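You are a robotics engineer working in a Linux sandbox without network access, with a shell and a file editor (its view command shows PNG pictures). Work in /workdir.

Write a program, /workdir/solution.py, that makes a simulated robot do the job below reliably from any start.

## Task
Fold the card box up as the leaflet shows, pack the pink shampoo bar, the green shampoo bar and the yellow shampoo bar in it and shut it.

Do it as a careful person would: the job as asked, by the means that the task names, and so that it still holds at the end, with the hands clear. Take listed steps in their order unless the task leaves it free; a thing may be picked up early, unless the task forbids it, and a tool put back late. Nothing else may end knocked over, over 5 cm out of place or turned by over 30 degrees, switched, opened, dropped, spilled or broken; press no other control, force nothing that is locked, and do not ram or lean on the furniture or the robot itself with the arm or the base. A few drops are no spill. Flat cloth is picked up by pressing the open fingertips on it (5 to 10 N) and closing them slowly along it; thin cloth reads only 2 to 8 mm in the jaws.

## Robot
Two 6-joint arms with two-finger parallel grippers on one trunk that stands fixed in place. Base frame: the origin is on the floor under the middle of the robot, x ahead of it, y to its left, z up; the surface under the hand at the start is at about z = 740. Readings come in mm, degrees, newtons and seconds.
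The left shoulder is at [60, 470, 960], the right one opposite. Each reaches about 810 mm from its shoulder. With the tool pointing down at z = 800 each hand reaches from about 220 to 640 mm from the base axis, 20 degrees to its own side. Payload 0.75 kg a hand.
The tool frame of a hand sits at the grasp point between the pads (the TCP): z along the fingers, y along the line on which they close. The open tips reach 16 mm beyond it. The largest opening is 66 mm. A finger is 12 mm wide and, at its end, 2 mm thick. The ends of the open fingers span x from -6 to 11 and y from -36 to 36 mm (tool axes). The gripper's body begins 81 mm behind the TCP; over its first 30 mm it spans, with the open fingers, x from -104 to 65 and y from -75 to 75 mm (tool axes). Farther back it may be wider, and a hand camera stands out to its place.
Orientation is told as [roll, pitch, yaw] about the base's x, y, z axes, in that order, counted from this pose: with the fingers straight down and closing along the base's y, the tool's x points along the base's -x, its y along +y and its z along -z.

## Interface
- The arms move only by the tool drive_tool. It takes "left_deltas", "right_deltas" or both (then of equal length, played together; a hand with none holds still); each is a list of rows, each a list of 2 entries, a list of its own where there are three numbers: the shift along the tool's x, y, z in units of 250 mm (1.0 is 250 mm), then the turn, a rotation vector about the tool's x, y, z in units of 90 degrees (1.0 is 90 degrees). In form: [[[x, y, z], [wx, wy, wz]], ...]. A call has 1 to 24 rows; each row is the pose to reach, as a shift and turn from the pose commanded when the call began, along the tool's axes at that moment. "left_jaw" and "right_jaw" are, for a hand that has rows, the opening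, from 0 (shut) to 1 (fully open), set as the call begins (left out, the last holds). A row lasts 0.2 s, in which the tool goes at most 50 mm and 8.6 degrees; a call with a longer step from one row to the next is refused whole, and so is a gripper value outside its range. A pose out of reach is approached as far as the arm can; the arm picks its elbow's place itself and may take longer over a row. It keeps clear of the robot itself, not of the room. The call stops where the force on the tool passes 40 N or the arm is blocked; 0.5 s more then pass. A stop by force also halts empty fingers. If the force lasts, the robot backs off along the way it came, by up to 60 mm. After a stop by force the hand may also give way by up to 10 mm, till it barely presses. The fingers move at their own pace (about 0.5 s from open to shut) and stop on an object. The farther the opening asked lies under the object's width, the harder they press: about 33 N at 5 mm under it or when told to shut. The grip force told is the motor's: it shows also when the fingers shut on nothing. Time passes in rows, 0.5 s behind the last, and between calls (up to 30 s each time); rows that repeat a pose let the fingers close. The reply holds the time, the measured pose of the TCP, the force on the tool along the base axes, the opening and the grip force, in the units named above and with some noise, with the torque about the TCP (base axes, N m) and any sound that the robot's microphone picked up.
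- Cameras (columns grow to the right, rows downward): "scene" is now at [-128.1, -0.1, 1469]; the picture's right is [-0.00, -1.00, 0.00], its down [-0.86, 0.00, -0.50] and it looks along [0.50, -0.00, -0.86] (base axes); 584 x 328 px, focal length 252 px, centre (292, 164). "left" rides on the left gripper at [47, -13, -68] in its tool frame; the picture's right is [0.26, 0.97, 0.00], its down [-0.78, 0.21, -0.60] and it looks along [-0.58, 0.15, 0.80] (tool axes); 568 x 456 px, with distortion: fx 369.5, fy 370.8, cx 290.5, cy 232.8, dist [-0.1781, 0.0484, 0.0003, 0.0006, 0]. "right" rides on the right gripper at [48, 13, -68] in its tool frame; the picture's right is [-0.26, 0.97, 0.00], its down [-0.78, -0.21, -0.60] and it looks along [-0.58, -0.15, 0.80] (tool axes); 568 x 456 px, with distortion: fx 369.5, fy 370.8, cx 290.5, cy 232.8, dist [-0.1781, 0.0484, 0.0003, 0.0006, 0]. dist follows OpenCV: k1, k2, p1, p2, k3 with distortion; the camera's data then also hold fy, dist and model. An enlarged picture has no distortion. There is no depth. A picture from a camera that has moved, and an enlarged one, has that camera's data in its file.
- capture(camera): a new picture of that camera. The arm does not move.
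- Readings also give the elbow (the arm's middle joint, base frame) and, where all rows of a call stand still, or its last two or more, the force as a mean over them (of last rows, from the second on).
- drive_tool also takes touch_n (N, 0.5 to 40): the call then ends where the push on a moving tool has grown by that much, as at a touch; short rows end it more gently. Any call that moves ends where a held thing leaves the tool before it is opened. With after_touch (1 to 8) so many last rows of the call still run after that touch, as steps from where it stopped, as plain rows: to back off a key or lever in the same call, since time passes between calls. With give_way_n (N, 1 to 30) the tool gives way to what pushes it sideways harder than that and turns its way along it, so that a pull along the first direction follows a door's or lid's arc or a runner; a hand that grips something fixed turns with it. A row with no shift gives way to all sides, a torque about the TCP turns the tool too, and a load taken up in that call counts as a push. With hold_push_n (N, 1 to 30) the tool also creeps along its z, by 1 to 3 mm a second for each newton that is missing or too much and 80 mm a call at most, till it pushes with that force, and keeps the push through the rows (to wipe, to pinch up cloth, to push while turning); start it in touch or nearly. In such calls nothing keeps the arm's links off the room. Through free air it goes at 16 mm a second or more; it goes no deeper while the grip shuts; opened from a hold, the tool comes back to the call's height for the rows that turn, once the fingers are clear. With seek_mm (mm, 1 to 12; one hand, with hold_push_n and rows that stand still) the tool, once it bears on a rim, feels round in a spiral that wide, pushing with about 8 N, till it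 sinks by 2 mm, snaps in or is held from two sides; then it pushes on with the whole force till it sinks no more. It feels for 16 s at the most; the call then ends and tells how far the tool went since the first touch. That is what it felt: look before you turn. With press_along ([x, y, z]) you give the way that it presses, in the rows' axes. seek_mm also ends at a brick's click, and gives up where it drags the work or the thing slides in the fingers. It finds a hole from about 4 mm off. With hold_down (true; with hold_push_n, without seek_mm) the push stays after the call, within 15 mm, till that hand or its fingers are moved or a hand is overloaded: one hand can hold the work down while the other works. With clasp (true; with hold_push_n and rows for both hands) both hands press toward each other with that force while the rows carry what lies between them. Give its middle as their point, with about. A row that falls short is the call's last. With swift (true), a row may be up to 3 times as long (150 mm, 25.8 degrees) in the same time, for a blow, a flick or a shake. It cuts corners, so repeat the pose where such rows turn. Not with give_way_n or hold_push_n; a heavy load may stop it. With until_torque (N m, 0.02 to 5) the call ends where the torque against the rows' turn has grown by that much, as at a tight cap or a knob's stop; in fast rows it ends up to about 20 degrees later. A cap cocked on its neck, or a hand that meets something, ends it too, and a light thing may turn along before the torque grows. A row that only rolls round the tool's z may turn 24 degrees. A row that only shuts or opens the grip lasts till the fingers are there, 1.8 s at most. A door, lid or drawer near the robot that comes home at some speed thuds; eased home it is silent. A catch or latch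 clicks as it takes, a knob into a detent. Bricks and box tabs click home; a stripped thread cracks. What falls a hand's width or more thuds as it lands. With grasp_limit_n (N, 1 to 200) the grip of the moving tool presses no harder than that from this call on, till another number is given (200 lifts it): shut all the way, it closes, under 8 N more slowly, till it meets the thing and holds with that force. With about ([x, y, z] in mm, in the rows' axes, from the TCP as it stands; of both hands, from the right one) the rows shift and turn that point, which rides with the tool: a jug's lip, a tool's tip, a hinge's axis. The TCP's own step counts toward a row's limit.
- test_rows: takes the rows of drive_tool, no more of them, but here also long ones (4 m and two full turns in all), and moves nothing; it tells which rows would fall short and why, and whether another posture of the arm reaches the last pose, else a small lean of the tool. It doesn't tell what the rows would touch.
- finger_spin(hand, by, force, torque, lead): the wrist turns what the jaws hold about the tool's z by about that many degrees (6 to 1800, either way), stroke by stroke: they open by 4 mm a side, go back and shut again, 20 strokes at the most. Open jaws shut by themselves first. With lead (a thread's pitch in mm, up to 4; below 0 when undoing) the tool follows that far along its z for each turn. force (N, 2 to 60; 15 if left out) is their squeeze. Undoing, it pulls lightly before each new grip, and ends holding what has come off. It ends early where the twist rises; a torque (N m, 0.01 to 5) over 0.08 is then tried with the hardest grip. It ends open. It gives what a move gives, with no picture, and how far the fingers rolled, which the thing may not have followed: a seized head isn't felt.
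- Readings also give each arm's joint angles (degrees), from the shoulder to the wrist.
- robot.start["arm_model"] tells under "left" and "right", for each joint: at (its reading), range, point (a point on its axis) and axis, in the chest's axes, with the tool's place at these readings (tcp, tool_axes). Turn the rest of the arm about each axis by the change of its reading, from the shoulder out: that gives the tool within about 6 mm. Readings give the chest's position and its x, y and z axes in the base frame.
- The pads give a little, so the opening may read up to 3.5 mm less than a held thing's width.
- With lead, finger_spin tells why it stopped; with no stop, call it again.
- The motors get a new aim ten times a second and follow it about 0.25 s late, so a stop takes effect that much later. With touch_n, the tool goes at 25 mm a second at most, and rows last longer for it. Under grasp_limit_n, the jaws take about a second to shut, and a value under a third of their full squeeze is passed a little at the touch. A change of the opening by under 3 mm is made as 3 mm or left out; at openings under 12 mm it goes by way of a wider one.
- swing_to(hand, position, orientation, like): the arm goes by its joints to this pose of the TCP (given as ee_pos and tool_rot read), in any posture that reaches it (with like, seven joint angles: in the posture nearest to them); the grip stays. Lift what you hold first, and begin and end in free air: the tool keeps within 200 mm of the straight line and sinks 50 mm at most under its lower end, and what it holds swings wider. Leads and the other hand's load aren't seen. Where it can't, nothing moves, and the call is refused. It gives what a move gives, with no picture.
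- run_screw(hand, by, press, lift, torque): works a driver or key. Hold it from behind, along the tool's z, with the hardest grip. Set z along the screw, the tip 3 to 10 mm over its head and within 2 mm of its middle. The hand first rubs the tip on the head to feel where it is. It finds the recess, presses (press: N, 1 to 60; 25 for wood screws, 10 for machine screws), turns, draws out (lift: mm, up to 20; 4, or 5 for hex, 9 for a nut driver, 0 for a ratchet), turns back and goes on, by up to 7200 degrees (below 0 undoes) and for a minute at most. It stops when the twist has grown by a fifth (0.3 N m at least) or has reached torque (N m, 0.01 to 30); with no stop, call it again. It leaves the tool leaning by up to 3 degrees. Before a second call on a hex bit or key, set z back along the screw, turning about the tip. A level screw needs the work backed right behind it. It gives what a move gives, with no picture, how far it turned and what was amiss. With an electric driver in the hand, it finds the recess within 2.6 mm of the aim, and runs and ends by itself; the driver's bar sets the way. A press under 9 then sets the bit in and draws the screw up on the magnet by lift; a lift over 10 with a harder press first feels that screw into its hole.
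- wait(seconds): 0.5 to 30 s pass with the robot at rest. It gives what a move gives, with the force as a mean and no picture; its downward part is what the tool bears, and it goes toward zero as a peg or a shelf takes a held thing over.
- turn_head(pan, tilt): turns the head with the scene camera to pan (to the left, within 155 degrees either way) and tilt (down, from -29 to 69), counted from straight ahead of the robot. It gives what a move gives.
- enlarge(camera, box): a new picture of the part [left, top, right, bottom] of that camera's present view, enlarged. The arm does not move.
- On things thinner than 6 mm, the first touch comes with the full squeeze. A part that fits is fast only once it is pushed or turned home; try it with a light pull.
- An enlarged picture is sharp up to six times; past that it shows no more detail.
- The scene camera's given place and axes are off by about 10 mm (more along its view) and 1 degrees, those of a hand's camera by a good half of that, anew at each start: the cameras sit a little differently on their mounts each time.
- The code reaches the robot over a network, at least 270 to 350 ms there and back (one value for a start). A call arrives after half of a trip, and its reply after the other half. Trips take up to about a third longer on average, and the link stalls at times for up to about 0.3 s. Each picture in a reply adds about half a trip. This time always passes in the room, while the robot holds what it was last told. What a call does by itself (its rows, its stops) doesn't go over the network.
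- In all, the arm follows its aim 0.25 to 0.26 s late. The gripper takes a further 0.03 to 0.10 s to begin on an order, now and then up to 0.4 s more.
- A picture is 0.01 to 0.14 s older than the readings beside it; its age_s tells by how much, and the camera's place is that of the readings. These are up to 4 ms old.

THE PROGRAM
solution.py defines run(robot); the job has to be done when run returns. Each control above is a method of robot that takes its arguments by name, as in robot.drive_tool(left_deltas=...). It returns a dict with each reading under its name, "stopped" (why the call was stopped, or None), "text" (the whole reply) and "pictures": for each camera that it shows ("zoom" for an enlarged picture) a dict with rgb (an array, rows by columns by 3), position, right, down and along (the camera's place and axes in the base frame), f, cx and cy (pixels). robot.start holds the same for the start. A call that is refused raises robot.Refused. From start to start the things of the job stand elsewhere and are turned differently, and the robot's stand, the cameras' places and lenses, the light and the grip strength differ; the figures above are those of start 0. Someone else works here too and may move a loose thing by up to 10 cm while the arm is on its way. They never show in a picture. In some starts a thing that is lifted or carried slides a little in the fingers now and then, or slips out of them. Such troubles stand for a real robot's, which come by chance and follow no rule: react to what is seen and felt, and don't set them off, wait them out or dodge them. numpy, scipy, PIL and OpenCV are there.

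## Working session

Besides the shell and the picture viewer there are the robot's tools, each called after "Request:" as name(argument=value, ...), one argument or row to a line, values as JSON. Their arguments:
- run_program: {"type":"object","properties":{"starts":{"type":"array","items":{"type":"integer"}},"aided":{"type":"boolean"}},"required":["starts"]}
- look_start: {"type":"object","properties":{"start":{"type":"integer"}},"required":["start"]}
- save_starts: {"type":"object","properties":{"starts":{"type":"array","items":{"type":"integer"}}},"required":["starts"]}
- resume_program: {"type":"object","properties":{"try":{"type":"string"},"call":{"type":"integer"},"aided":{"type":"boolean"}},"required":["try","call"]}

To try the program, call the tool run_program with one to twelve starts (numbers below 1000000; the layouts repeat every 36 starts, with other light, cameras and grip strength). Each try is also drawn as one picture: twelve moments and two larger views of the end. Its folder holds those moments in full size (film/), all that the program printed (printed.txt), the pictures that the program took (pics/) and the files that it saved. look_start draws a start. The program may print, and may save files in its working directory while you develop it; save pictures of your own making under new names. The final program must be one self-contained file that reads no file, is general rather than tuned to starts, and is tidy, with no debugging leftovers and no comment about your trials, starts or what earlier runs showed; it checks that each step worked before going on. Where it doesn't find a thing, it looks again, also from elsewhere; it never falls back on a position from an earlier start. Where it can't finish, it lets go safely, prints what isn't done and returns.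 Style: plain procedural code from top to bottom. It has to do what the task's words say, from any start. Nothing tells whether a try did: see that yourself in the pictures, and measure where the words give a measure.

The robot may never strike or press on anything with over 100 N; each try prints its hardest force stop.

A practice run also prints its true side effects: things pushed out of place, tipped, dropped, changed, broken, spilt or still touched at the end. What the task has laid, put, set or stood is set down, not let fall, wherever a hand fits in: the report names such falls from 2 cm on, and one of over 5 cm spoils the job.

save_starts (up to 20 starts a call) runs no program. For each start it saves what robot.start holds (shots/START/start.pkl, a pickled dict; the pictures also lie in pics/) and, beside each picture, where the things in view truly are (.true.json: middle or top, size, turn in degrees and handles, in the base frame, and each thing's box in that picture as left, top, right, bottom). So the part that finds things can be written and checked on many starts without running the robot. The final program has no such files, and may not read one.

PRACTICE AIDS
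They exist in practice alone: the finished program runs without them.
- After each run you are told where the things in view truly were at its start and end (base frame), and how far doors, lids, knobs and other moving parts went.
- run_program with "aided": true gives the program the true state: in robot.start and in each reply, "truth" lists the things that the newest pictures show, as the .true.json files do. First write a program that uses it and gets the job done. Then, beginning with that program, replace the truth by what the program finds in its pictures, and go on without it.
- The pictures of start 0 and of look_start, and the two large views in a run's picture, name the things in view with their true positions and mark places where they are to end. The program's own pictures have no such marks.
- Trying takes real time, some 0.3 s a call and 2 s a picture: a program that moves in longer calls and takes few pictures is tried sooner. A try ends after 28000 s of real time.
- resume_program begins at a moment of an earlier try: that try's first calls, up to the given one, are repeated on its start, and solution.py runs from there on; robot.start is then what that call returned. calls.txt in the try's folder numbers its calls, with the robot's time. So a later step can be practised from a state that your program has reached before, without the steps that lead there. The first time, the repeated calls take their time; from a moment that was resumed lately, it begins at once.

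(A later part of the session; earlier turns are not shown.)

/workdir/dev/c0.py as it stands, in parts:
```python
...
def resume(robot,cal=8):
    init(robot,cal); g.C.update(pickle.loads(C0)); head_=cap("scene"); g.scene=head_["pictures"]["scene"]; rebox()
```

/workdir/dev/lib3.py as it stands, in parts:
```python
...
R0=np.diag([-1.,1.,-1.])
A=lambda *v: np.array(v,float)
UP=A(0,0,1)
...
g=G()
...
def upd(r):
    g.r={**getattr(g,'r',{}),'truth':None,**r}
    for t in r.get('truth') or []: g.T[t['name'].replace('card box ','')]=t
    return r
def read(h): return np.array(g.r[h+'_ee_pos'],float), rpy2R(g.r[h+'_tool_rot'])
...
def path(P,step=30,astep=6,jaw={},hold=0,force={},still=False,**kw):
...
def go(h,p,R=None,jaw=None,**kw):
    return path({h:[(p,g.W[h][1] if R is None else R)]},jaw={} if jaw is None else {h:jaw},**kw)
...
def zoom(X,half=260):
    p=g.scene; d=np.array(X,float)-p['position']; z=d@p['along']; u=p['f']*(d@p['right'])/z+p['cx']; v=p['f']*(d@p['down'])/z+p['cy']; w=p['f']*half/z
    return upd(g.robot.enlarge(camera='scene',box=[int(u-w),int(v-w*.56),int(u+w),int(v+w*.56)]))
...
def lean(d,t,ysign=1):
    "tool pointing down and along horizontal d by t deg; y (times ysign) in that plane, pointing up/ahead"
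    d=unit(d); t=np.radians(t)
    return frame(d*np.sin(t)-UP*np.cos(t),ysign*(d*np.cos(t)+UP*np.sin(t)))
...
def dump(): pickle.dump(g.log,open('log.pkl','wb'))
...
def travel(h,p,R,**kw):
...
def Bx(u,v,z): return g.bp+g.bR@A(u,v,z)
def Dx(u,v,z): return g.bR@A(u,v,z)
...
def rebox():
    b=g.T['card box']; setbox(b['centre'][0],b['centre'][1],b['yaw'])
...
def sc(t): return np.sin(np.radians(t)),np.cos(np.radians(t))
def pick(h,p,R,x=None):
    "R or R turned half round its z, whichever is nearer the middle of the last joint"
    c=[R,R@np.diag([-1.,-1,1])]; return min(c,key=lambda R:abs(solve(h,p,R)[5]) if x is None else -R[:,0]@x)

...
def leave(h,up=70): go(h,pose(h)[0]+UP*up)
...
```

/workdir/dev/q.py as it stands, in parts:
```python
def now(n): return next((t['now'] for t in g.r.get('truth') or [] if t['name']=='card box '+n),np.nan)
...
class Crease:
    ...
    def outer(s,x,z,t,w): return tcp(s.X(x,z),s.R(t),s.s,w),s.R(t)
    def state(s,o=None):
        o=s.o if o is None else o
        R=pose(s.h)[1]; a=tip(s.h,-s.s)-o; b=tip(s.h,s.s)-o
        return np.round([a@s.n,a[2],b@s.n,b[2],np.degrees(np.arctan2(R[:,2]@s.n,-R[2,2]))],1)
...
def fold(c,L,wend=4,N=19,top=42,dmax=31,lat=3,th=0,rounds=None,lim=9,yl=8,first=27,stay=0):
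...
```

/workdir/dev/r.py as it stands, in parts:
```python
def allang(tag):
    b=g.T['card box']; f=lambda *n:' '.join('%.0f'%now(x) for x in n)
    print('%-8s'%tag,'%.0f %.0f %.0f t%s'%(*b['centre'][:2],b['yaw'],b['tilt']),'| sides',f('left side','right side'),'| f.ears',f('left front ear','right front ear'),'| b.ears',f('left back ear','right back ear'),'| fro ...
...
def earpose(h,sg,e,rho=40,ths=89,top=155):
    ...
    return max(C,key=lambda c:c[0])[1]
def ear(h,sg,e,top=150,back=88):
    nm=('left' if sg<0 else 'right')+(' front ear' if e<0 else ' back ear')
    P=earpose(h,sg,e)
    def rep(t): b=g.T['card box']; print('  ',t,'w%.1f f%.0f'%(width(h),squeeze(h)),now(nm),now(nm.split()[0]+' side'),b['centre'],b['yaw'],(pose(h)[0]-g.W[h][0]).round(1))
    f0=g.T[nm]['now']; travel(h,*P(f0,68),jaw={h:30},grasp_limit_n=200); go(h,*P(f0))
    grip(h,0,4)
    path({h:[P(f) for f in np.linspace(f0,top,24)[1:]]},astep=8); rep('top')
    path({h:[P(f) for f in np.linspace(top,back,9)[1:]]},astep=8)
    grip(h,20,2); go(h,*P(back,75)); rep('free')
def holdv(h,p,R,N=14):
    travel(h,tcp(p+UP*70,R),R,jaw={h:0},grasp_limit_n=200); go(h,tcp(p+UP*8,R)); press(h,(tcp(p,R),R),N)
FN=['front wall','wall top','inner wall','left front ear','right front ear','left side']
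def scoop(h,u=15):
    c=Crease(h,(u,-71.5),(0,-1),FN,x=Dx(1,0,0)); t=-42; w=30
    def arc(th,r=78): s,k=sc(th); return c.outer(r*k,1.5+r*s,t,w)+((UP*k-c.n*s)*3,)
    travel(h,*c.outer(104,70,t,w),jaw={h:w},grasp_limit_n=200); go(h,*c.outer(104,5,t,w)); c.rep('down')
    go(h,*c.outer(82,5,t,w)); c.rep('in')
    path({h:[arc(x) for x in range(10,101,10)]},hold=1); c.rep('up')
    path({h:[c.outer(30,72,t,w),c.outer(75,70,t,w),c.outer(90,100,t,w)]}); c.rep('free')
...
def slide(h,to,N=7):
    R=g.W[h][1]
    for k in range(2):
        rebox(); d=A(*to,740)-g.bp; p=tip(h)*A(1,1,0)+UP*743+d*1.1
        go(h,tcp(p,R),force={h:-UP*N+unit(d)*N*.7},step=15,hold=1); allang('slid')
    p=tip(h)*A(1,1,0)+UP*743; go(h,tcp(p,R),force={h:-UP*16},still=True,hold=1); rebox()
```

```bash
cd /workdir && cat dev/e22.py dev/e23.py dev/e24.py dev/c0.py res.py; cat runs/057_start8/printed.txt | head -60; ls runs/057_start8 runs/057_start8/film; ls *.png
```

```text
def run(robot):
    init(robot,8); setbox(400.3,9.2,171.6)
    try:
        sync('left'); sync('right')
        travel('left',[330,400,1000],R0)
        head(-15,55)
        drag('right',(0,20),(385,-215))
        watch('left',Bx(0,0,10),Dx(0,-1,.5),450)
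        h='right'
        rebox(); fold(Crease(h,(-96.5,0),(-1,0),['left side','left front ear']),45,wend=7,stay=4); allang('far')
        rebox(); fold(Crease(h,(96.5,0),(1,0),['right side','right front ear']),45,wend=4,stay=1); allang('near')
        cap('left'); allang('near')
    finally: dump()
def run(robot):
    resume(robot); h='right'
    try:
        rebox(); travel('right',*earpose('right',-1,1)(0,95))
        holdv('left',Bx(-10,-155,3),lean(Dx(0,1,0),32,-1)); allang('held')
        for sg,e in ((-1,1),(-1,-1),(1,1),(1,-1)): rebox(); ear('right',sg,e,155); allang('ear')
        leave('left',80)
        travel('left',[330,250,950],R0)
        rebox(); fold(Crease(h,(0,-120),(0,-1),['inner wall','wall top','front wall']),45,wend=8,yl=8,first=40); allang('hook')
        rebox(); fold(Crease(h,(0,-71.5),(0,-1),['front wall','wall top','inner wall']),46.6,rounds=1,first=42); allang('front')
        rebox(); R=lean(Dx(0,-1,0),25); R=pick(h,Bx(0,25,20),R)
        slide(h,Bx(-15,25,3),R,(350,-95)); allang('held')
        roll('left'); allang('rolled')
        travel('left',[330,200,950],R0); leave(h,90); allang('free'); zoom(Bx(0,0,0),180)
    finally: dump()
def run(robot):
    resume(robot); h='right'
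    try:
        rebox(); fold(Crease(h,(0,-116.6),(0,-1),['inner wall','wall top','front wall']),48.2,rounds=1,first=30); allang('front')
        rebox(); R=lean(Dx(0,-1,0),30); R=pick(h,Bx(0,25,20),R)
        holdv(h,Bx(-15,30,3),R,15); rebox(); scoop('left'); allang('scooped')
        slide(h,(350,-95)); allang('held')
        roll('left'); allang('rolled')
        travel('left',[330,200,950],R0); leave(h,90); allang('free'); zoom(Bx(0,0,0),180)
    finally: dump()
C0=b'\x80\x04\x95\xbe\x01\x00\x00\x00\x00\x00\x00}\x94(\x8c\x04left\x94\x8c\x16numpy._core.multiarray\x94\x8c\x0c_reconstruct\x94\x93\x94\x8c\x05numpy\x94\x8c\x07ndarray\x94\x93\x94K\x00\x85\x94C\x01b\x94\x87\x94R\x94(K\x01K\x03\x85\x94h\x05\x8c\x05dtype\x94\x93\x94\x8c\x02f8\x94\x89\x88\x87\x94R\x94(K\x03\x8c\x01<\x94NNNJ\xff\xff\xff\xffJ\xff\xff\xff\xffK\x00t\x94b\x89C\x18\xf4\xcbf\xf8\xbe\xcft@\x9f\xb6\x12\xcb\x90\xe3o@3\xde!?\xfd\xee\x8d@\x94t\x94bh\x04h\x07K\x00\x85\x94h\t\x87\x94R\x94(K\x01K\x03K\x03\x86\x94h\x11\x89CH3\xd3\xa4\x8d\x99\xf6\xef\xbf{\x84\x88L\xd2~\xa2?\x01\xa2\xc8jj\x19\xa0?\x98{)\xed\x9b\xb7\xa2?\x9e\xcc--\xcc\xf9\xef?\xd5\x17\x9a~\x95D\x8b?\xcc\xc2\xcb\xfd\x81\xae\x9f\xbf\xd6\xf8C\xd2=\x97\x8d?\x90U\xee\x029\xfb\xef\xbf\x94t\x94b\x86\x94\x8c\x05right\x94h\x04h\x07K\x00\x85\x94h\t\x87\x94R\x94(K\x01K\x03\x85\x94h\x11\x89C\x187\x87iS\x12pv@\xec\x17U+\xab\xecY\xc0\xb8K3\xbc\x99\xa5\x8a@\x94t\x94bh\x04h\x07K\x00\x85\x94h\t\x87\x94R\x94(K\x01K\x03K\x03\x86\x94h\x11\x89CH\xc4\xff\x0ci)\xd6\xef\xbf\xed\x7f\xf5\x97\x7f\x92\xa1?\xea\xef"\xde\xe2L\xb8?\xb1\x10\x0b\x9e\x84\xa0\xa1?/\x0er\x82$\xfb\xef?\x0e\xd8r\xdf\xaf\xbf@\xbf\x1b\x98\x97\xe4XJ\xb8\xbf{\x88\xbd\xd5\x08\x9bf?(wd>\x02\xdb\xef\xbf\x94t\x94b\x86\x94u.'
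def resume(robot,cal=8):
    init(robot,cal); g.C.update(pickle.loads(C0)); head_=cap("scene"); g.scene=head_["pictures"]["scene"]; rebox()
import sys,pickle,os,re
# res.py run call : writes dev/c0.py with the commanded poses after that call
run,call=sys.argv[1],int(sys.argv[2])
T={int(l.split()[0]):float(l.split()[1]) for l in open(f'runs/{run}/calls.txt') if l.split() and l.split()[0].isdigit()}
L=[a for a in pickle.load(open(f'runs/{run}/log.pkl','rb')) if a['r']['t']<=T[call]+.06]
a=L[-1]; print(T[call],a['r']['t'])
open('dev/c0.py','w').write('C0=%r\ndef resume(robot,cal=8):\n    init(robot,cal); g.C.update(pickle.loads(C0)); head_=cap("scene"); g.scene=head_["pictures"]["scene"]; rebox()\n'%pickle.dumps(a['C']))
inner  w66.0 f0 [-14.4   4.2  51.6   6.    1.6] F24 396 -194 170  [0.1, 0.5, -0.0]
outer  w65.0 f0 [-12.8   6.6  52.    1.4  -4.5] F25 396 -194 170  [0.1, 0.5, 0.0]
both   w65.8 f0 [-13.4   4.1  52.3   1.4  -2.3] F16 396 -194 170  [0.1, 0.5, -0.0]
close0 w63.1 f6 [-13.5   4.1  49.6   1.9  -1.9] F19 396 -194 170  [0.3, 1.0, -0.1]
top    w58.9 f6 [-16.3   3.8  34.7  33.2  29.9] F19 396 -194 170  [14.5, 29.4, -0.1]
   d 14.8 th 0 exp 42 w1 58.0
open   w65.2 f0 [-16.7   4.2  39.7  36.8  30. ] F10 395 -195 170  [-1.4, 9.1, -0.0]
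free   w65.8 f0 [-7.3 71.8 58.5 72.1  0.3] F1 394 -196 170  [-1.4, 9.1, -0.0]
front    394 -196 170 t0 | sides 87 87 | f.ears 80 80 | b.ears 81 79 | front -0 9 -1 | lid -0 nan nan nan nan
down   w30.0 f0 [ 81.7  25.8 104.    5.8 -41.8] F4 394 -196 170  [0.0, 9.1, -1.3, 79.8, 80.0, 87.3]
in     w30.1 f1 [ 65.9  23.9  88.4   3.9 -41.8] F3 394 -196 170  [0.5, 10.3, 0.1, 79.8, 80.0, 87.3]
up     w30.1 f0 [-37.2 101.7 -14.9  81.5 -42.2] F2 394 -196 170  [89.5, 20.1, 5.7, 90.2, 90.2, 82.9]
free   w30.0 f0 [ 69.8 118.9  92.1  98.9 -41.8] F-4 394 -196 170  [43.5, 11.9, 1.4, 79.9, 80.1, 82.9]
scooped  394 -196 170 t0 | sides 83 83 | f.ears 80 80 | b.ears 81 79 | front 44 12 1 | lid 0 -0 nan nan nan
slid     347 -87 174 t0 | sides 83 83 | f.ears 79 80 | b.ears 80 78 | front 39 11 1 | lid 0 -0 nan nan nan
slid     350 -92 174 t0 | sides 83 83 | f.ears 79 80 | b.ears 80 78 | front 39 11 1 | lid 0 -0 nan nan nan
held     350 -92 174 t0 | sides 83 83 | f.ears 79 80 | b.ears 80 78 | front 39 11 1 | lid 0 -0 nan nan nan
down   w45.8 f0 [ 65.5  65.6 104.3  41.3 -32.1] F10 350 -92 174  [29.9, 20.7, 7.2, 79.1, 79.5, 82.9]
48     w45.4 f0 [-30.3  76.7   7.9  52.2 -32.7] F13 350 -92 174  [78.6, 21.4, 1.1, 87.1, 87.1, 80.8]
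90     w44.9 f0 [-44.   70.6  -6.8  45.4 -34.2] F27 350 -92 174  [99.4, 15.7, 0.5, 132.2, 146.1, 71.7]
w40 6 3 w40.6 f2 [-29.9  31.8   7.5  16.1 -22.8] F3 350 -93 174  [66.5, 11.6, -0.8, 80.1, 81.7, 70.5]
w40 0 8 w41.1 f3 [-33.7  33.3   4.1  17.1 -23.2] F-5 350 -93 174  [77.9, 11.6, -0.8, 84.8, 85.6, 70.5]
w40 0 10 w41.2 f3 [-36.2  34.1   1.6  17.6 -23.5] F-6 350 -93 174  [85.8, 11.6, -0.7, 88.0, 88.2, 70.5]
w35 0 10 w33.9 f5 [-33.9  31.7  -1.2  22.8 -15.1] F-1 349 -93 174  [92.6, 11.0, -1.4, 96.8, 98.6, 70.6]
w29 0 9 w30.0 f4 [-31.9  26.8  -2.2  22.9  -7.5] F2 349 -93 174  [94.3, 11.0, -1.4, 102.7, 106.4, 70.7]
w22 1 7 w22.9 f3 [-25.7  23.2  -2.8  23.   -0.5] F4 350 -94 174  [94.4, 11.0, -1.4, 102.7, 105.7, 70.7]
w22 4 5 w22.6 f2 [-24.   21.   -1.4  20.9  -0.1] F7 350 -94 174  [91.7, 11.1, -1.4, 94.2, 94.6, 70.7]
w15 5 3 w15.1 f1 [-13.4  10.8   1.6  11.9   4.4] F3 350 -94 174  [85.7, 11.3, -1.3, 88.0, 88.2, 70.7]
w9 2 4 w1.9 f33 [-3.9 11.7 -2.  11.9  6.2] F0 350 -94 174  [94.6, 11.0, -1.4, 103.6, 106.2, 70.8]
['truth', 'stopped', 'text', 't', 'left_ee_pos', 'left_tool_rot', 'left_contact_force', 'left_wrist_torque', 'left_width', 'left_finger_force', 'left_joint angles', 'left_elbow', 'right_ee_pos', 'right_tool_rot', 'right_contact_force', 'right_wrist_torque', 'right_width', 'right_finger_force', 'right_joint angles', 'right_elbow', "left joints allow a turn about the tool's z of", 'chest position', 'chest axes', 'head pan, tilt', 'pictures', 'arm_model', 'taken', "right joints allow a turn about the tool's z of", 'left_mean force', 'right_mean force'] t: 388.4
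left_ee_pos: [332.7, -20.4, 766.0]
left_tool_rot: [7.4, -0.5, -8.4]
left_contact_force: [-6
open   w22.1 f1 [-15.6  13.5   6.3  16.    6.5] F2 350 -94 174  [81.2, 11.3, -1.3, 86.2, 86.6, 70.8]
open   w50.2 f0 [-34.3  12.1  15.6  17.4   6.1] F2 350 -94 174  [69.4, 18.8, 1.5, 81.5, 82.5, 70.8]
free   w50.2 f0 [-32.7  87.7  16.8  79.1  -9.8] F-2 350 -94 174  [68.7, 17.8, 1.3, 81.2, 82.2, 70.8]
rolled   350 -94 174 t0 | sides 71 74 | f.ears 81 82 | b.ears 80 78 | front 69 18 1 | lid 0 -0 nan nan nan
free     347 -96 174 t0 | sides 71 74 | f.ears 80 81 | b.ears 80 78 | front 51 17 1 | lid 0 -0 nan nan nan
runs/057_start8:
calls.txt
film
film.png
log.pkl
pics
printed.txt
solution.py

runs/057_start8/film:
00_232s.png
01_245s.png
02_259s.png
03_273s.png
04_293s.png
05_310s.png
06_327s.png
07_327s.png
08_345s.png
09_364s.png
10_384s.png
11_398s.png
m.png
```

View /workdir/start0/pics/000_scene.png

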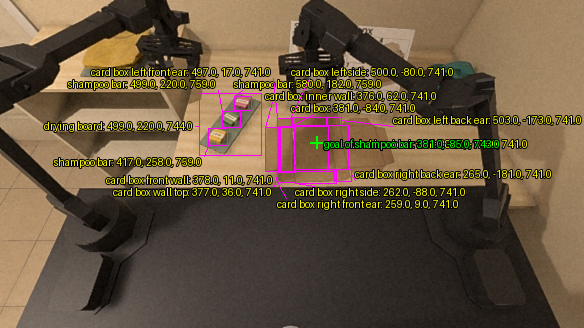

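View /workdir/runs/057_start8/film.png

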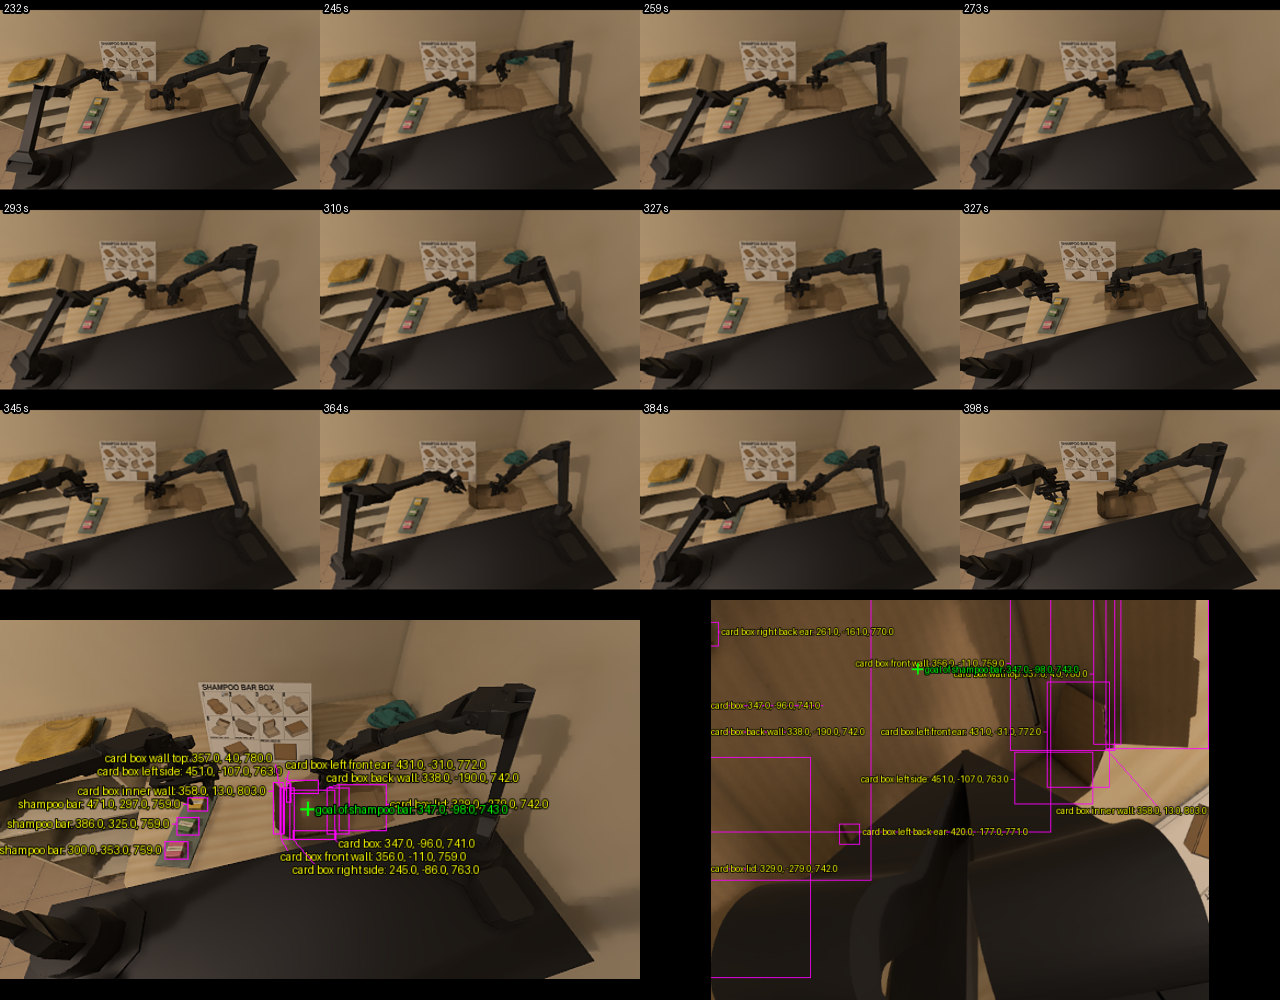

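```bash
cd /workdir && cat shots/8/pics/*scene*.true.json 2>/dev/null | head -c 5000; ls shots/8 shots/8/pics
```

```text
{"time_s": 0.0, "things": [{"name": "card box", "centre": [400.0, 9.0, 741.0], "size": [193.0, 143.0, 3.0], "yaw": 172.0, "tilt": 0, "foot_top_z": [740.0, 743.0], "box": [357, 123, 414, 174]}, {"name": "shampoo bar", "centre": [300.0, 353.0, 759.0], "size": [50.0, 50.0, 22.0], "yaw": -102.0, "tilt": 0, "foot_top_z": [748.0, 770.0], "box": [289, 109, 306, 125]}, {"name": "card box inside", "top": [400.0, 7.0, 743.0], "size": [166.0, 106.0], "yaw": 172.0}, {"name": "shampoo bar", "centre": [386.0, 325.0, 759.0], "size": [50.0, 50.0, 22.0], "yaw": -116.0, "tilt": 0, "foot_top_z": [748.0, 770.0], "box": [307, 99, 323, 114]}, {"name": "shampoo bar", "centre": [471.0, 297.0, 759.0], "size": [50.0, 50.0, 22.0], "yaw": -105.0, "tilt": 0, "foot_top_z": [748.0, 770.0], "box": [324, 89, 341, 104]}, {"name": "card box right side", "centre": [282.0, 26.0, 741.0], "moves": "turns", "axis": [0.15, 0.99, 0.0], "pivot": [305.0, 23.0, 741.0], "now": 0.0, "shut_open": [90.0, 0.0], "box": [350, 151, 389, 183]}, {"name": "card box right back ear", "centre": [269.0, -66.0, 741.0], "handles": [[270.0, -86.0, 741.0]], "moves": "turns", "axis": [-0.99, 0.15, 0.0], "pivot": [272.0, -41.0, 741.0], "now": 0.0, "shut_open": [90.0, 0.0], "box": [382, 175, 401, 190]}, {"name": "card box right front ear", "centre": [297.0, 122.0, 741.0], "handles": [[304.0, 143.0, 741.0]], "moves": "turns", "axis": [0.99, -0.15, 0.0], "pivot": [292.0, 94.0, 741.0], "now": -0.0, "shut_open": [90.0, 0.0], "box": [339, 142, 356, 158]}, {"name": "drying board", "centre": [386.0, 325.0, 744.0], "size": [110.0, 280.0, 8.0], "yaw": -108.0, "tilt": 0, "foot_top_z": [740.0, 748.0], "box": [279, 85, 349, 135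]}, {"name": "card box back wall", "centre": [387.0, -84.0, 741.0], "moves": "turns", "axis": [-0.99, 0.15, 0.0], "pivot": [390.0, -62.0, 741.0], "now": -0.0, "shut_open": [90.0, 0.0], "box": [389, 145, 429, 183]}, {"name": "card box front wall", "centre": [414.0, 102.0, 741.0], "moves": "turns", "axis": [0.99, -0.15, 0.0], "pivot": [411.0, 80.0, 741.0], "now": -0.0, "shut_open": [90.0, 0.0], "box": [347, 113, 382, 150]}, {"name": "card box right lid wing", "centre": [265.0, -159.0, 741.0], "handles": [[252.0, -168.0, 741.0]], "moves": "turns", "axis": [0.15, 0.99, 0.0], "pivot": [283.0, -159.0, 741.0], "now": 0.0, "shut_open": [90.0, 0.0], "box": [402, 184, 435, 212]}, {"name": "card box wall top", "centre": [418.0, 128.0, 741.0], "moves": "turns", "axis": [0.99, -0.15, 0.0], "pivot": [417.0, 124.0, 741.0], "now": -0.0, "shut_open": [90.0, 0.0], "box": [346, 113, 376, 142]}, {"name": "card box inner wall", "centre": [422.0, 153.0, 741.0], "handles": [[424.0, 167.0, 741.0]], "moves": "turns", "axis": [0.99, -0.15, 0.0], "pivot": [418.0, 131.0, 741.0], "now": 0.0, "shut_open": [90.0, 0.0], "box": [338, 107, 375, 141]}, {"name": "card box lid", "centre": [374.0, -172.0, 741.0], "moves": "turns", "axis": [-0.99, 0.15, 0.0], "pivot": [383.0, -106.0, 741.0], "now": 0.0, "shut_open": [90.0, 0.0], "box": [401, 149, 463, 209]}, {"name": "card box left side", "centre": [518.0, -8.0, 741.0], "moves": "turns", "axis": [-0.15, -0.99, 0.0], "pivot": [496.0, -5.0, 741.0], "now": 0.0, "shut_open": [90.0, 0.0], "box": [391, 116, 421, 138]}]}shots/8:
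pics
start.pkl

shots/8/pics:
000_left.json
000_left.png
000_left.true.json
000_right.json
000_right.png
000_right.true.json
000_scene.json
000_scene.png
000_scene.true.json
```

```bash
cd /workdir && sed -n '/^def roll/,$p' runs/052_start8/solution.py | cut -c1-260 | grep -v '^C0'; cat runs/052_start8/printed.txt | cut -c1-200
```

```text
def roll(h,u=25):
    c=Crease(h,(u,-71.5),(0,-1),['front wall','wall top','inner wall','left front ear','left side'],x=Dx(1,0,0))
    def arc(th,r=35): s,k=sc(th); return c.outer(r*k+1.5*s,1.5+r*s-1.5*k,-35,66)+((UP*k-c.n*s)*6,)
    travel(h,*c.outer(54,80,-35,66),jaw={h:66},grasp_limit_n=200); go(h,*c.outer(54,10,-35,66)); c.rep('down')
    go(h,*c.outer(38,10,-35,66)); c.rep('in')
    path({h:[arc(x) for x in range(26,93,8)]},hold=1); c.rep('90')
    f=6
    for k in range(3):
        e=c.state()[2]-1.5
        if e<1: break
        f=min(14,f+max(1.5,e*.8)); go(h,*c.outer(1.5,37,-35,66),force={h:-c.n*f},still=True,hold=1); c.rep('f%.0f'%f)
    for w,z,t,fz in ((48,36,-24,0),(44,35,-5,4),(36,29,0,6),(28,22,2,6),(20,17,4,6),(14,15,6,6)):
        go(h,*c.outer(1,z,t,w),jaw=w,hold=1,astep=4,force={h:-c.n*(f if w>46 else 2)-UP*fz}); c.rep('w%d'%w)
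    go(h,*c.outer(0.5,15,6,9),jaw=0,hold=3,force={h:-UP*5}); c.rep('shut'); print(g.r['text'][-400:])
    go(h,*c.outer(6,15,6,22),jaw=22,hold=1); c.rep('open'); print(g.r['text'][-200:])
    go(h,*c.outer(15,15,6,50),jaw=50,hold=1); c.rep('open')
    go(h,*c.outer(15,80,-10,50)); c.rep('free')
def slide(h,p,R,to,N=7):
    holdv(h,p,R,N)
    for k in range(2):
        rebox(); d=A(*to,740)-g.bp; p=tip(h)*A(1,1,0)+UP*743+d*1.1
        go(h,tcp(p,R),force={h:-UP*N+unit(d)*N*.7},step=15,hold=1); allang('slid')
    p=tip(h)*A(1,1,0)+UP*743; go(h,tcp(p,R),force={h:-UP*16},still=True,hold=1); rebox()
def resume(robot,cal=8):
    init(robot,cal); g.C.update(pickle.loads(C0)); head_=cap("scene"); g.scene=head_["pictures"]["scene"]; rebox()
def run(robot):
    resume(robot); h='right'
    try:
        roll('left'); allang('rolled')
        travel('left',[330,200,950],R0); leave(h,90); allang('free'); zoom(Bx(0,0,0),180)
    finally: dump()
down   w65.5 f0 [  1.   45.5  54.9   8.2 -34.7] F2 348 -91 173  [19.8, 81.1, 1.5, 79.0, 79.1]
in     w65.5 f0 [-15.3  46.4  38.4   8.9 -35. ] F3 348 -91 173  [20.0, 81.1, 1.5, 79.0, 79.1]
90     w66.0 f2 [-52.5  75.2   1.7  37.5 -34.9] F1 348 -91 173  [89.9, 66.8, 0.6, 108.2, 78.8]
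w48    w48.1 f1 [-44.9  59.5  -1.   39.8 -24.2] F3 348 -91 173  [93.5, 68.5, 2.2, 116.2, 80.5]
w44    w42.8 f0 [-45.3  54.1  -2.7  50.   -5.5] F19 348 -91 173  [93.4, 65.2, 14.3, 117.7, 82.0]
w36    w35.1 f0 [-43.9  50.9  -8.8  49.6  -2.1] F21 348 -91 173  [92.1, 72.5, 12.9, 117.3, 84.9]
w28    w28.6 f2 [-39.9  47.5 -11.3  47.3  -0.4] F24 348 -91 173  [91.6, 91.2, -3.4, 118.3, 89.4]
w20    w21.1 f5 [-32.7  46.5 -11.6  47.1   1.6] F28 348 -91 173  [91.7, 93.0, -3.3, 117.7, 90.6]
w14    w16.9 f10 [-29.   46.1 -12.1  47.1   3.3] F28 348 -91 173  [91.7, 93.6, -2.4, 118.0, 91.4]
shut   w0.0 f25 [-19.2  46.7 -19.2  46.7   3.3] F22 348 -91 173  [91.2, 94.0, -1.6, 117.4, 91.7]
-3.19, 21.79]
right_wrist_torque: [0.05, 0.16, 0.16]
right_width: 0.0
right_finger_force: 24.3
right_joint angles: [44.4, 33.4, 0.0, 110.1, 40.1, 22.2, 11.3]
right_elbow: [213.0, -319.9, 1178.1]
left joints allow a turn about the tool's z of: [50.0, -120.0]
chest position: [-0.4, 0.3, 959.9]
chest axes: [[1.0, 0.0, 0.0006], [0.0, 1.0, -0.0001], [-0.0006, 0.0001, 1.0]]
head pan, tilt: [-15.0, 54.9]
open   w21.8 f0 [-33.5  46.1 -11.8  47.1   2.8] F18 348 -91 173  [84.1, 97.2, 2.5, 107.9, 91.3]
]
left joints allow a turn about the tool's z of: [50.0, -120.0]
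chest position: [-0.4, 0.2, 959.9]
chest axes: [[1.0, 0.0, 0.0005], [0.0, 1.0, 0.0], [-0.0005, 0.0, 1.0]]
head pan, tilt: [-15.0, 54.9]
open   w49.8 f0 [-50.7  44.4  -1.   47.2   3.2] F22 348 -91 173  [73.0, 100.7, 1.7, 88.6, 90.2]
free   w49.8 f0 [-35.9  88.1  13.1  79.6  -9.9] F-2 348 -91 173  [52.0, 81.9, 0.9, 79.9, 80.0]
rolled   348 -91 173 t0 | sides 80 81 | f.ears 80 81 | b.ears nan 79 | front 52 82 1 | lid 0 -0 nan 0 nan
free     347 -93 173 t0 | sides 80 81 | f.ears 80 81 | b.ears nan 79 | front 52 82 1 | lid 0 -0 nan 0 nan
```

```bash
cd /workdir && cat runs/056_start8/printed.txt | cut -c1-200 | head -70; cat runs/053_start8/printed.txt | cut -c1-160 | head -90
```

```text
open   w65.0 f0 [-32.8   4.1  15.7  47.3  41.8] F10 395 -201 170  [1.5, 75.9, -0.1]
free   w66.0 f0 [-24.   71.8  42.   72.    0.2] F2 394 -203 170  [1.5, 75.9, -0.0]
inner  w66.0 f1 [-13.3   3.7  52.7   6.2   2.2] F20 395 -202 170  [-0.1, 18.3, -1.7]
outer  w65.1 f0 [-11.9   8.4  53.    3.6  -4.2] F27 395 -202 170  [-0.9, 0.5, 0.3]
both   w65.8 f0 [-13.1   4.   52.7   4.1   0.2] F15 395 -202 170  [-0.0, 1.9, 0.2]
close0 w53.2 f6 [-12.5   3.5  40.7   3.5  -0. ] F19 395 -202 170  [-0.1, 24.0, 0.2]
top    w39.8 f0 [-8.1  3.6 21.8 29.9 41.3] F29 395 -201 170  [0.0, 24.1, 0.2]
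   d 6.6 th 0 exp 50 w1 48.1
open   w64.3 f0 [-7.6  3.7 40.  46.9 42.3] F11 395 -201 170  [0.1, 24.1, 0.2]
free   w65.7 f0 [ 0.8 70.7 66.5 71.1  0.3] F1 394 -203 171  [0.1, 24.2, 0.2]
front    394 -203 171 t0 | sides 87 87 | f.ears 80 80 | b.ears 81 78 | front 0 24 0 | lid -0 nan nan nan nan
slid     346 -88 174 t0 | sides 87 87 | f.ears 79 80 | b.ears 80 78 | front 0 27 0 | lid 0 -0 nan nan nan
slid     352 -93 174 t0 | sides 87 87 | f.ears 79 80 | b.ears 80 78 | front 0 27 0 | lid 0 -0 nan nan nan
held     352 -94 174 t0 | sides 87 87 | f.ears 79 80 | b.ears 80 78 | front 0 27 0 | lid 0 -0 nan nan nan
down   w65.8 f0 [  0.4  47.5  54.4   9.8 -34.9] F4 352 -94 174  [-0.0, 25.1, 0.1, 79.2, 86.9]
in     w66.0 f0 [-16.3  47.6  37.7   9.6 -35.2] F2 352 -94 174  [-0.0, 24.0, 0.1, 79.2, 86.9]
90     w66.0 f0 [-62.5  79.3  -9.1  40.6 -35.9] F2 352 -94 174  [-0.0, 24.0, 0.1, 79.2, 86.9]
w46 0  w46.0 f0 [-49.6  62.1 -10.   38.7 -30.6] F2 352 -94 174  [-0.0, 24.0, 0.1, 79.2, 86.9]
w46 3  w46.0 f0 [-48.7  57.5  -8.9  34.4 -30.2] F3 352 -94 174  [-0.0, 24.0, 0.1, 79.2, 86.9]
w46 3  w45.9 f0 [-48.9  46.   -7.5  26.2 -25.5] F4 352 -94 174  [-0.0, 24.0, 0.1, 79.2, 86.9]
w40 4  w39.8 f0 [-44.8  32.6  -6.5  21.8 -15.7] F4 352 -94 174  [-0.0, 24.0, 0.1, 79.2, 86.9]
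w32 5  w31.8 f0 [-39.6  18.7  -8.   15.9  -5.2] F2 352 -94 174  [-0.0, 24.0, 0.1, 79.2, 86.9]
w24 2  w23.8 f0 [-34.2  19.4 -10.4  18.9  -1.1] F2 352 -94 174  [-0.0, 24.0, 0.1, 79.2, 86.9]
w16 3  w15.8 f0 [-25.6  15.6  -9.8  16.5   3.2] F2 352 -94 174  [-0.0, 24.0, 0.1, 79.2, 86.9]
w9 3   w0.0 f26 [-14.6  16.1 -14.6  16.1   5. ] F2 352 -94 174  [-0.0, 24.0, 0.1, 79.2, 86.9]
[] t: 442.6
left_ee_pos: [323.4, -32.6, 770.3]
left_tool_rot: [6.2, -1.0, -9.8]
left_contact_force: [-6.7, 14.7, 1.5]
left_mean force: [-6.59, 15.06, 1.85]
left_wrist_torque: [-0.11, 0.05, -0.12]
left_wi
open   w22.1 f0 [-16.8  13.9   5.2  16.2   6.1] F2 352 -94 174  [-0.0, 24.0, 0.1, 79.2, 86.9]
joints allow a turn about the tool's z of: [40.0, -120.0]
chest position: [-0.2, 0.0, 960.1]
chest axes: [[1.0, 0.0, 0.0002], [0.0, 1.0, -0.0001], [-0.0002, 0.0001, 1.0]]
head pan, tilt: [-15.0, 54.9]
open   w49.9 f0 [-34.1  10.5  15.5  16.    6.3] F3 352 -94 174  [-0.0, 24.0, 0.1, 79.2, 86.9]
free   w49.9 f0 [-33.4  87.7  15.8  79.1  -9.9] F-1 352 -94 174  [-0.0, 24.1, 0.1, 79.2, 86.9]
rolled   352 -94 174 t0 | sides 87 86 | f.ears 79 70 | b.ears 80 78 | front -0 24 0 | lid 0 -0 nan nan nan
free     351 -96 174 t0 | sides 87 86 | f.ears 79 70 | b.ears 80 78 | front 0 24 0 | lid 0 -0 nan nan nan
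dragged w0.0 f26 [-16.1 247.    3. ] [-16.1 247.    3. ] F [4. 7. 3.] [394.0, -195.0, 741.0] 168.0 0 []
inner  w65.7 f0 [-15.8   3.5  49.9   5.8   2. ] F21 393 -196 168  [0.3, 0.2]
outer  w65.2 f0 [-14.6   5.9  50.4   1.   -4.3] F24 394 -196 168  [0.3, 0.2]
both   w65.8 f0 [-15.5   3.6  50.3   1.4  -1.9] F15 394 -196 168  [0.3, 0.2]
close0 w59.4 f9 [-15.5   3.8  43.8   1.7  -2. ] F18 393 -196 168  [0.4, 0.2]
top    w55.8 f6 [-15.6   4.   34.2  29.2  26.8] F17 393 -196 168  [39.2, 0.2]
   d 14.3 th 0 exp 38 w1 55.0
open   w65.0 f0 [-17.1   4.2  40.7  33.8  27.1] F10 392 -196 168  [14.6, 0.2]
land   w65.2 f0 [-16.8   3.5  48.4   4.6   1. ] F21 392 -196 168  [14.6, 0.2]
close1 w61.9 f6 [-16.8   3.6  45.1   4.3   0.7] F21 392 -196 168  [14.6, 0.2]
top    w49.5 f7 [-18.3   4.5  18.4  37.6  42.1] F25 392 -196 168  [72.6, 0.2]
   d 18.5 th 13 exp 70 w1 50.2
open   w64.0 f0 [-19.4   4.3  27.9  47.4  42.3] F10 391 -196 168  [35.0, 0.2]
land   w65.2 f0 [-23.5   3.6  41.7   4.5   0.8] F21 391 -196 168  [35.0, 0.2]
close2 w57.4 f7 [-23.    3.4  34.4   3.8   0.4] F25 391 -196 168  [36.4, 0.2]
top    w29.8 f0 [-21.5   4.    0.7  23.8  41.7] F26 391 -196 168  [112.0, 0.2]
   d 19.9 th 31 exp 93 w1 38.8
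w23    w19.9 f0 [-20.6   4.2  -5.9  17.5  42.1] F22 391 -196 168  [124.4, 0.2]
w17    w14.5 f2 [-19.8   4.3  -9.   14.   41.9] F19 391 -196 168  [134.8, -1.0]
w11    w9.9 f10 [-17.3   5.9  -9.9  12.5  42.2] F20 391 -196 168  [139.7, -5.9]
w7     w9.3 f9 [-17.1   6.1 -10.2  12.3  42.2] F20 391 -196 168  [140.5, -8.6]
stay   w9.4 f9 [-18.    5.5 -11.   11.8  42.2] F21 390 -196 168  [143.4, -16.0]
stay   w9.3 f8 [-18.5   5.2 -11.6  11.4  42.1] F20 390 -196 168  [144.7, -19.4]
stay   w9.3 f9 [-18.9   5.  -12.   11.2  42.1] F20 389 -196 168  [145.5, -21.6]
stay   w9.3 f9 [-19.5   4.7 -12.6  10.9  42.1] F21 389 -196 168  [145.7, -22.3]
open   w64.3 f0 [-20.8   4.4  27.1  47.3  41.9] F10 388 -196 168  [87.0, -10.1]
free   w65.5 f0 [-11.1  70.9  54.4  71.3   0.4] F1 386 -196 168  [87.0, -10.1]
far      386 -196 168 t0 | sides 87 0 | f.ears -10 nan | b.ears -10 nan | front 0 -0 -0 | lid -0 -0 nan 0 nan
inner  w65.2 f0 [-16.3   2.9  48.9   5.2   2. ] F19 387 -196 168  [0.4, 0.3]
outer  w65.4 f0 [-15.9   5.1  49.3   0.2  -4.3] F15 387 -196 168  [0.4, 0.3]
both   w65.4 f0 [-16.1   2.8  49.2   0.7  -1.9] F27 387 -196 168  [0.4, 0.3]
close0 w61.6 f7 [-16.1   2.8  45.5   0.7  -2. ] F24 387 -196 168  [0.5, 0.3]
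top    w57.4 f8 [-16.7   3.8  34.3  30.1  27.3] F28 387 -196 168  [41.3, 0.3]
   d 16.5 th 0 exp 40 w1 56.8
open   w64.8 f0 [-17.5   3.6  40.1  33.4  27.4] F11 388 -196 168  [16.5, 0.3]
land   w65.7 f0 [-18.9   3.   46.7   4.    0.9] F17 387 -196 168  [16.5, 0.3]
close1 w62.5 f8 [-18.5   2.8  44.    3.6   0.7] F16 387 -196 168  [16.5, 0.3]
top    w49.6 f8 [-19.7   4.7  17.2  37.8  42. ] F26 387 -196 168  [77.0, 0.3]
   d 19.2 th 14 exp 72 w1 50.2
open   w64.5 f0 [-19.8   4.6  27.9  47.9  42.2] F12 388 -195 168  [37.5, 0.3]
land   w65.8 f0 [-24.8   2.9  41.    3.9   0.9] F18 387 -196 168  [37.5, 0.3]
close2 w50.7 f5 [-24.4   3.1  26.3   3.4   0.3] F17 387 -196 168  [52.9, 0.3]
top    w29.5 f0 [-14.1   4.4   7.9  24.   41.6] F21 387 -196 168  [115.2, 0.3]
   d 13.7 th 32 exp 87 w1 37.8
w23    w20.1 f0 [-12.8   4.3   2.1  17.8  42.1] F22 387 -196 168  [127.4, 0.2]
w17    w15.4 f4 [-11.8   4.9  -0.4  15.2  41.9] F20 387 -196 168  [135.6, -2.1]
w11    w11.5 f10 [-10.2   6.3  -1.7  14.   42.4] F23 387 -196 168  [140.2, -6.7]
w5     w8.4 f11 [-8.5  7.7 -2.4 13.4 43. ] F27 387 -196 168  [142.8, -12.2]
w4     w5.5 f13 [-7.4  8.9 -3.4 12.7 43.2] F27 387 -196 169  [145.3, -18.7]
stay   w5.2 f19 [-8.7  9.1 -4.9 12.6 43. ] F28 389 -196 168  [145.5, -21.6]
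open   w64.6 f0 [-14.6   4.6  33.4  47.8  42. ] F10 392 -195 169  [86.8, -8.4]
free   w66.0 f0 [-6.8 70.9 59.2 70.9  0. ] F-3 392 -196 169  [86.8, -8.4]
near     392 -196 169 t0 | sides 87 87 | f.ears -10 -8 | b.ears nan -9 | front 0 -0 -0 | lid 0 -0 nan nan 0
near     392 -196 169 t0 | sides 87 87 | f.ears nan -8 | b.ears -10 -9 | front 0 -0 -0 | lid 0 -0 nan nan 0
```

```bash
cd /workdir
python3 - <<'E'
import re
s=open('dev/r.py').read()
s=s.replace("def ear(h,sg,e,top=150,back=88):","def ear(h,sg,e,top=150,back=88,stay=0):")
s=s.replace("astep=8); rep('top')\n","astep=8); rep('top')\n    if stay: upd(g.robot.wait(seconds=stay)); rep('stay')\n")
s=s[:s.index("def scoop")]+s[s.index("def slide"):]
s+='''
def lift(h,u=15,ps=70):
    c=Crease(h,(u,-71.5),(0,-1),FN,x=Dx(1,0,0)); t=-38; w=66; x0=46.6+7/np.tan(np.radians(ps))
    def arc(th,x,z,Fr,Ft):
        s,k=sc(th); return c.outer(x*k-z*s,1.5+x*s+z*k,t,w)+((UP*k-c.n*s)*Ft-(UP*s+c.n*k)*Fr,)
    travel(h,*c.outer(85,80,t,w),jaw={h:w},grasp_limit_n=200); path({h:[c.outer(80,35,t,w),c.outer(x0+6,8,t,w)]}); c.rep('down')
    path({h:[arc(0,x0,7,3,0),arc(0,x0,7,7,0)]},hold=1); c.rep('touch')
    path({h:[arc(x,x0,7,6,5) for x in range(5,46,5)]},hold=1); c.rep('45')
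    path({h:[c.outer(45,40,t,w),c.outer(62,22,t,w),c.outer(56,6,t,w)]}); c.rep('back')
    go(h,*c.outer(37,6,t,w)); c.rep('in')
    path({h:[arc(x,33,-1.5,0,6) for x in range(18,91,8)]},hold=1); c.rep('90')
    f=6
    for k in range(3):
        e=c.state()[2]-1.5
        if e<1: break
        f=min(14,f+max(1.5,e*.8)); go(h,*c.outer(1.5,34.5,t,w),force={h:-c.n*f},still=True,hold=1); c.rep('f%.0f'%f)
    return c,f
def roll(c,f,r=37):
    h=c.h
    def P(ps,zo,fx,fz):
        s,k=sc(ps); a=A(-r*s+1.5*k,46.6+r*k+1.5*s) if ps<90 else A(-6.8-(r-6.8)*s+1.5*k,46.6+(r-6.8)*k+1.5*s)
        d=A(1.5,zo)-a; w=np.hypot(*d); t=np.degrees(np.arctan2(d[1],d[0]))
        return c.outer(1.5,zo,t,w)+(-c.n*fx-UP*fz,),w
    for ps,zo,fx,fz in ((60,33,f,0),(80,32,f*.8,2),(95,31,f*.6,4),(110,30,3,6),(125,29,2,6),(140,26,1,6),(155,22,0,5),(170,19,0,5),(180,18,0,5)):
        p,w=P(ps,zo,fx,fz); path({h:[p]},jaw={h:w},hold=1,astep=4); c.rep('ps%d'%ps)
    path({h:[p]},jaw={h:0},hold=4); c.rep('shut'); print([k for k in g.r if 'sound' in k or 'hear' in k or 'click' in k],[l for l in g.r['text'].split('\\n') if 'lick' in l])
    go(h,*c.outer(6,18,6,22),jaw=22,hold=1); c.rep('open')
    go(h,*c.outer(15,18,6,50),jaw=50,hold=1); c.rep('open')
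    go(h,*c.outer(15,80,-10,50)); c.rep('free')
'''
open('dev/r.py','w').write(s)
s=open('dev/lib3.py').read()
s=s.replace("    for t in r.get('truth') or []: g.T","    for l in r.get('text','').split('\\n'):\n        if 'sound' in l or 'lick' in l or 'thud' in l: print('SOUND',l[:150])\n    for t in r.get('truth') or []: g.T")
open('dev/lib3.py','w').write(s)
E
cat > dev/e25.py <<'E'
def run(robot):
    resume(robot); h='right'
    try:
        rebox(); travel('right',*earpose('right',-1,1)(0,95))
        holdv('left',Bx(-10,-155,3),lean(Dx(0,1,0),32,-1)); allang('held')
        for sg,e,st in ((-1,1,0),(-1,-1,8),(1,1,3),(1,-1,8)): rebox(); ear('right',sg,e,152,stay=st); allang('ear')
        leave('left',80)
        travel('left',[330,250,950],R0)
        rebox(); fold(Crease(h,(0,-120),(0,-1),['inner wall','wall top','front wall']),45,wend=16,yl=8,first=30); allang('hook')
        rebox(); R=lean(Dx(0,-1,0),30); R=pick(h,Bx(0,25,20),R)
        holdv(h,Bx(-15,40,3),R,8); slide(h,(350,-95)); allang('held')
        c,f=lift('left',ps=now('wall top')); roll(c,f); allang('rolled')
        travel('left',[330,200,950],R0); leave(h,90); allang('free'); zoom(Bx(0,0,0),180)
    finally: dump()
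E
python3 res.py 053_start8 84 && cat dev/lib3.py dev/q.py dev/r.py dev/c0.py dev/e25.py > solution.py && python3 -c "import solution"
```

```text
232.5 232.2
```

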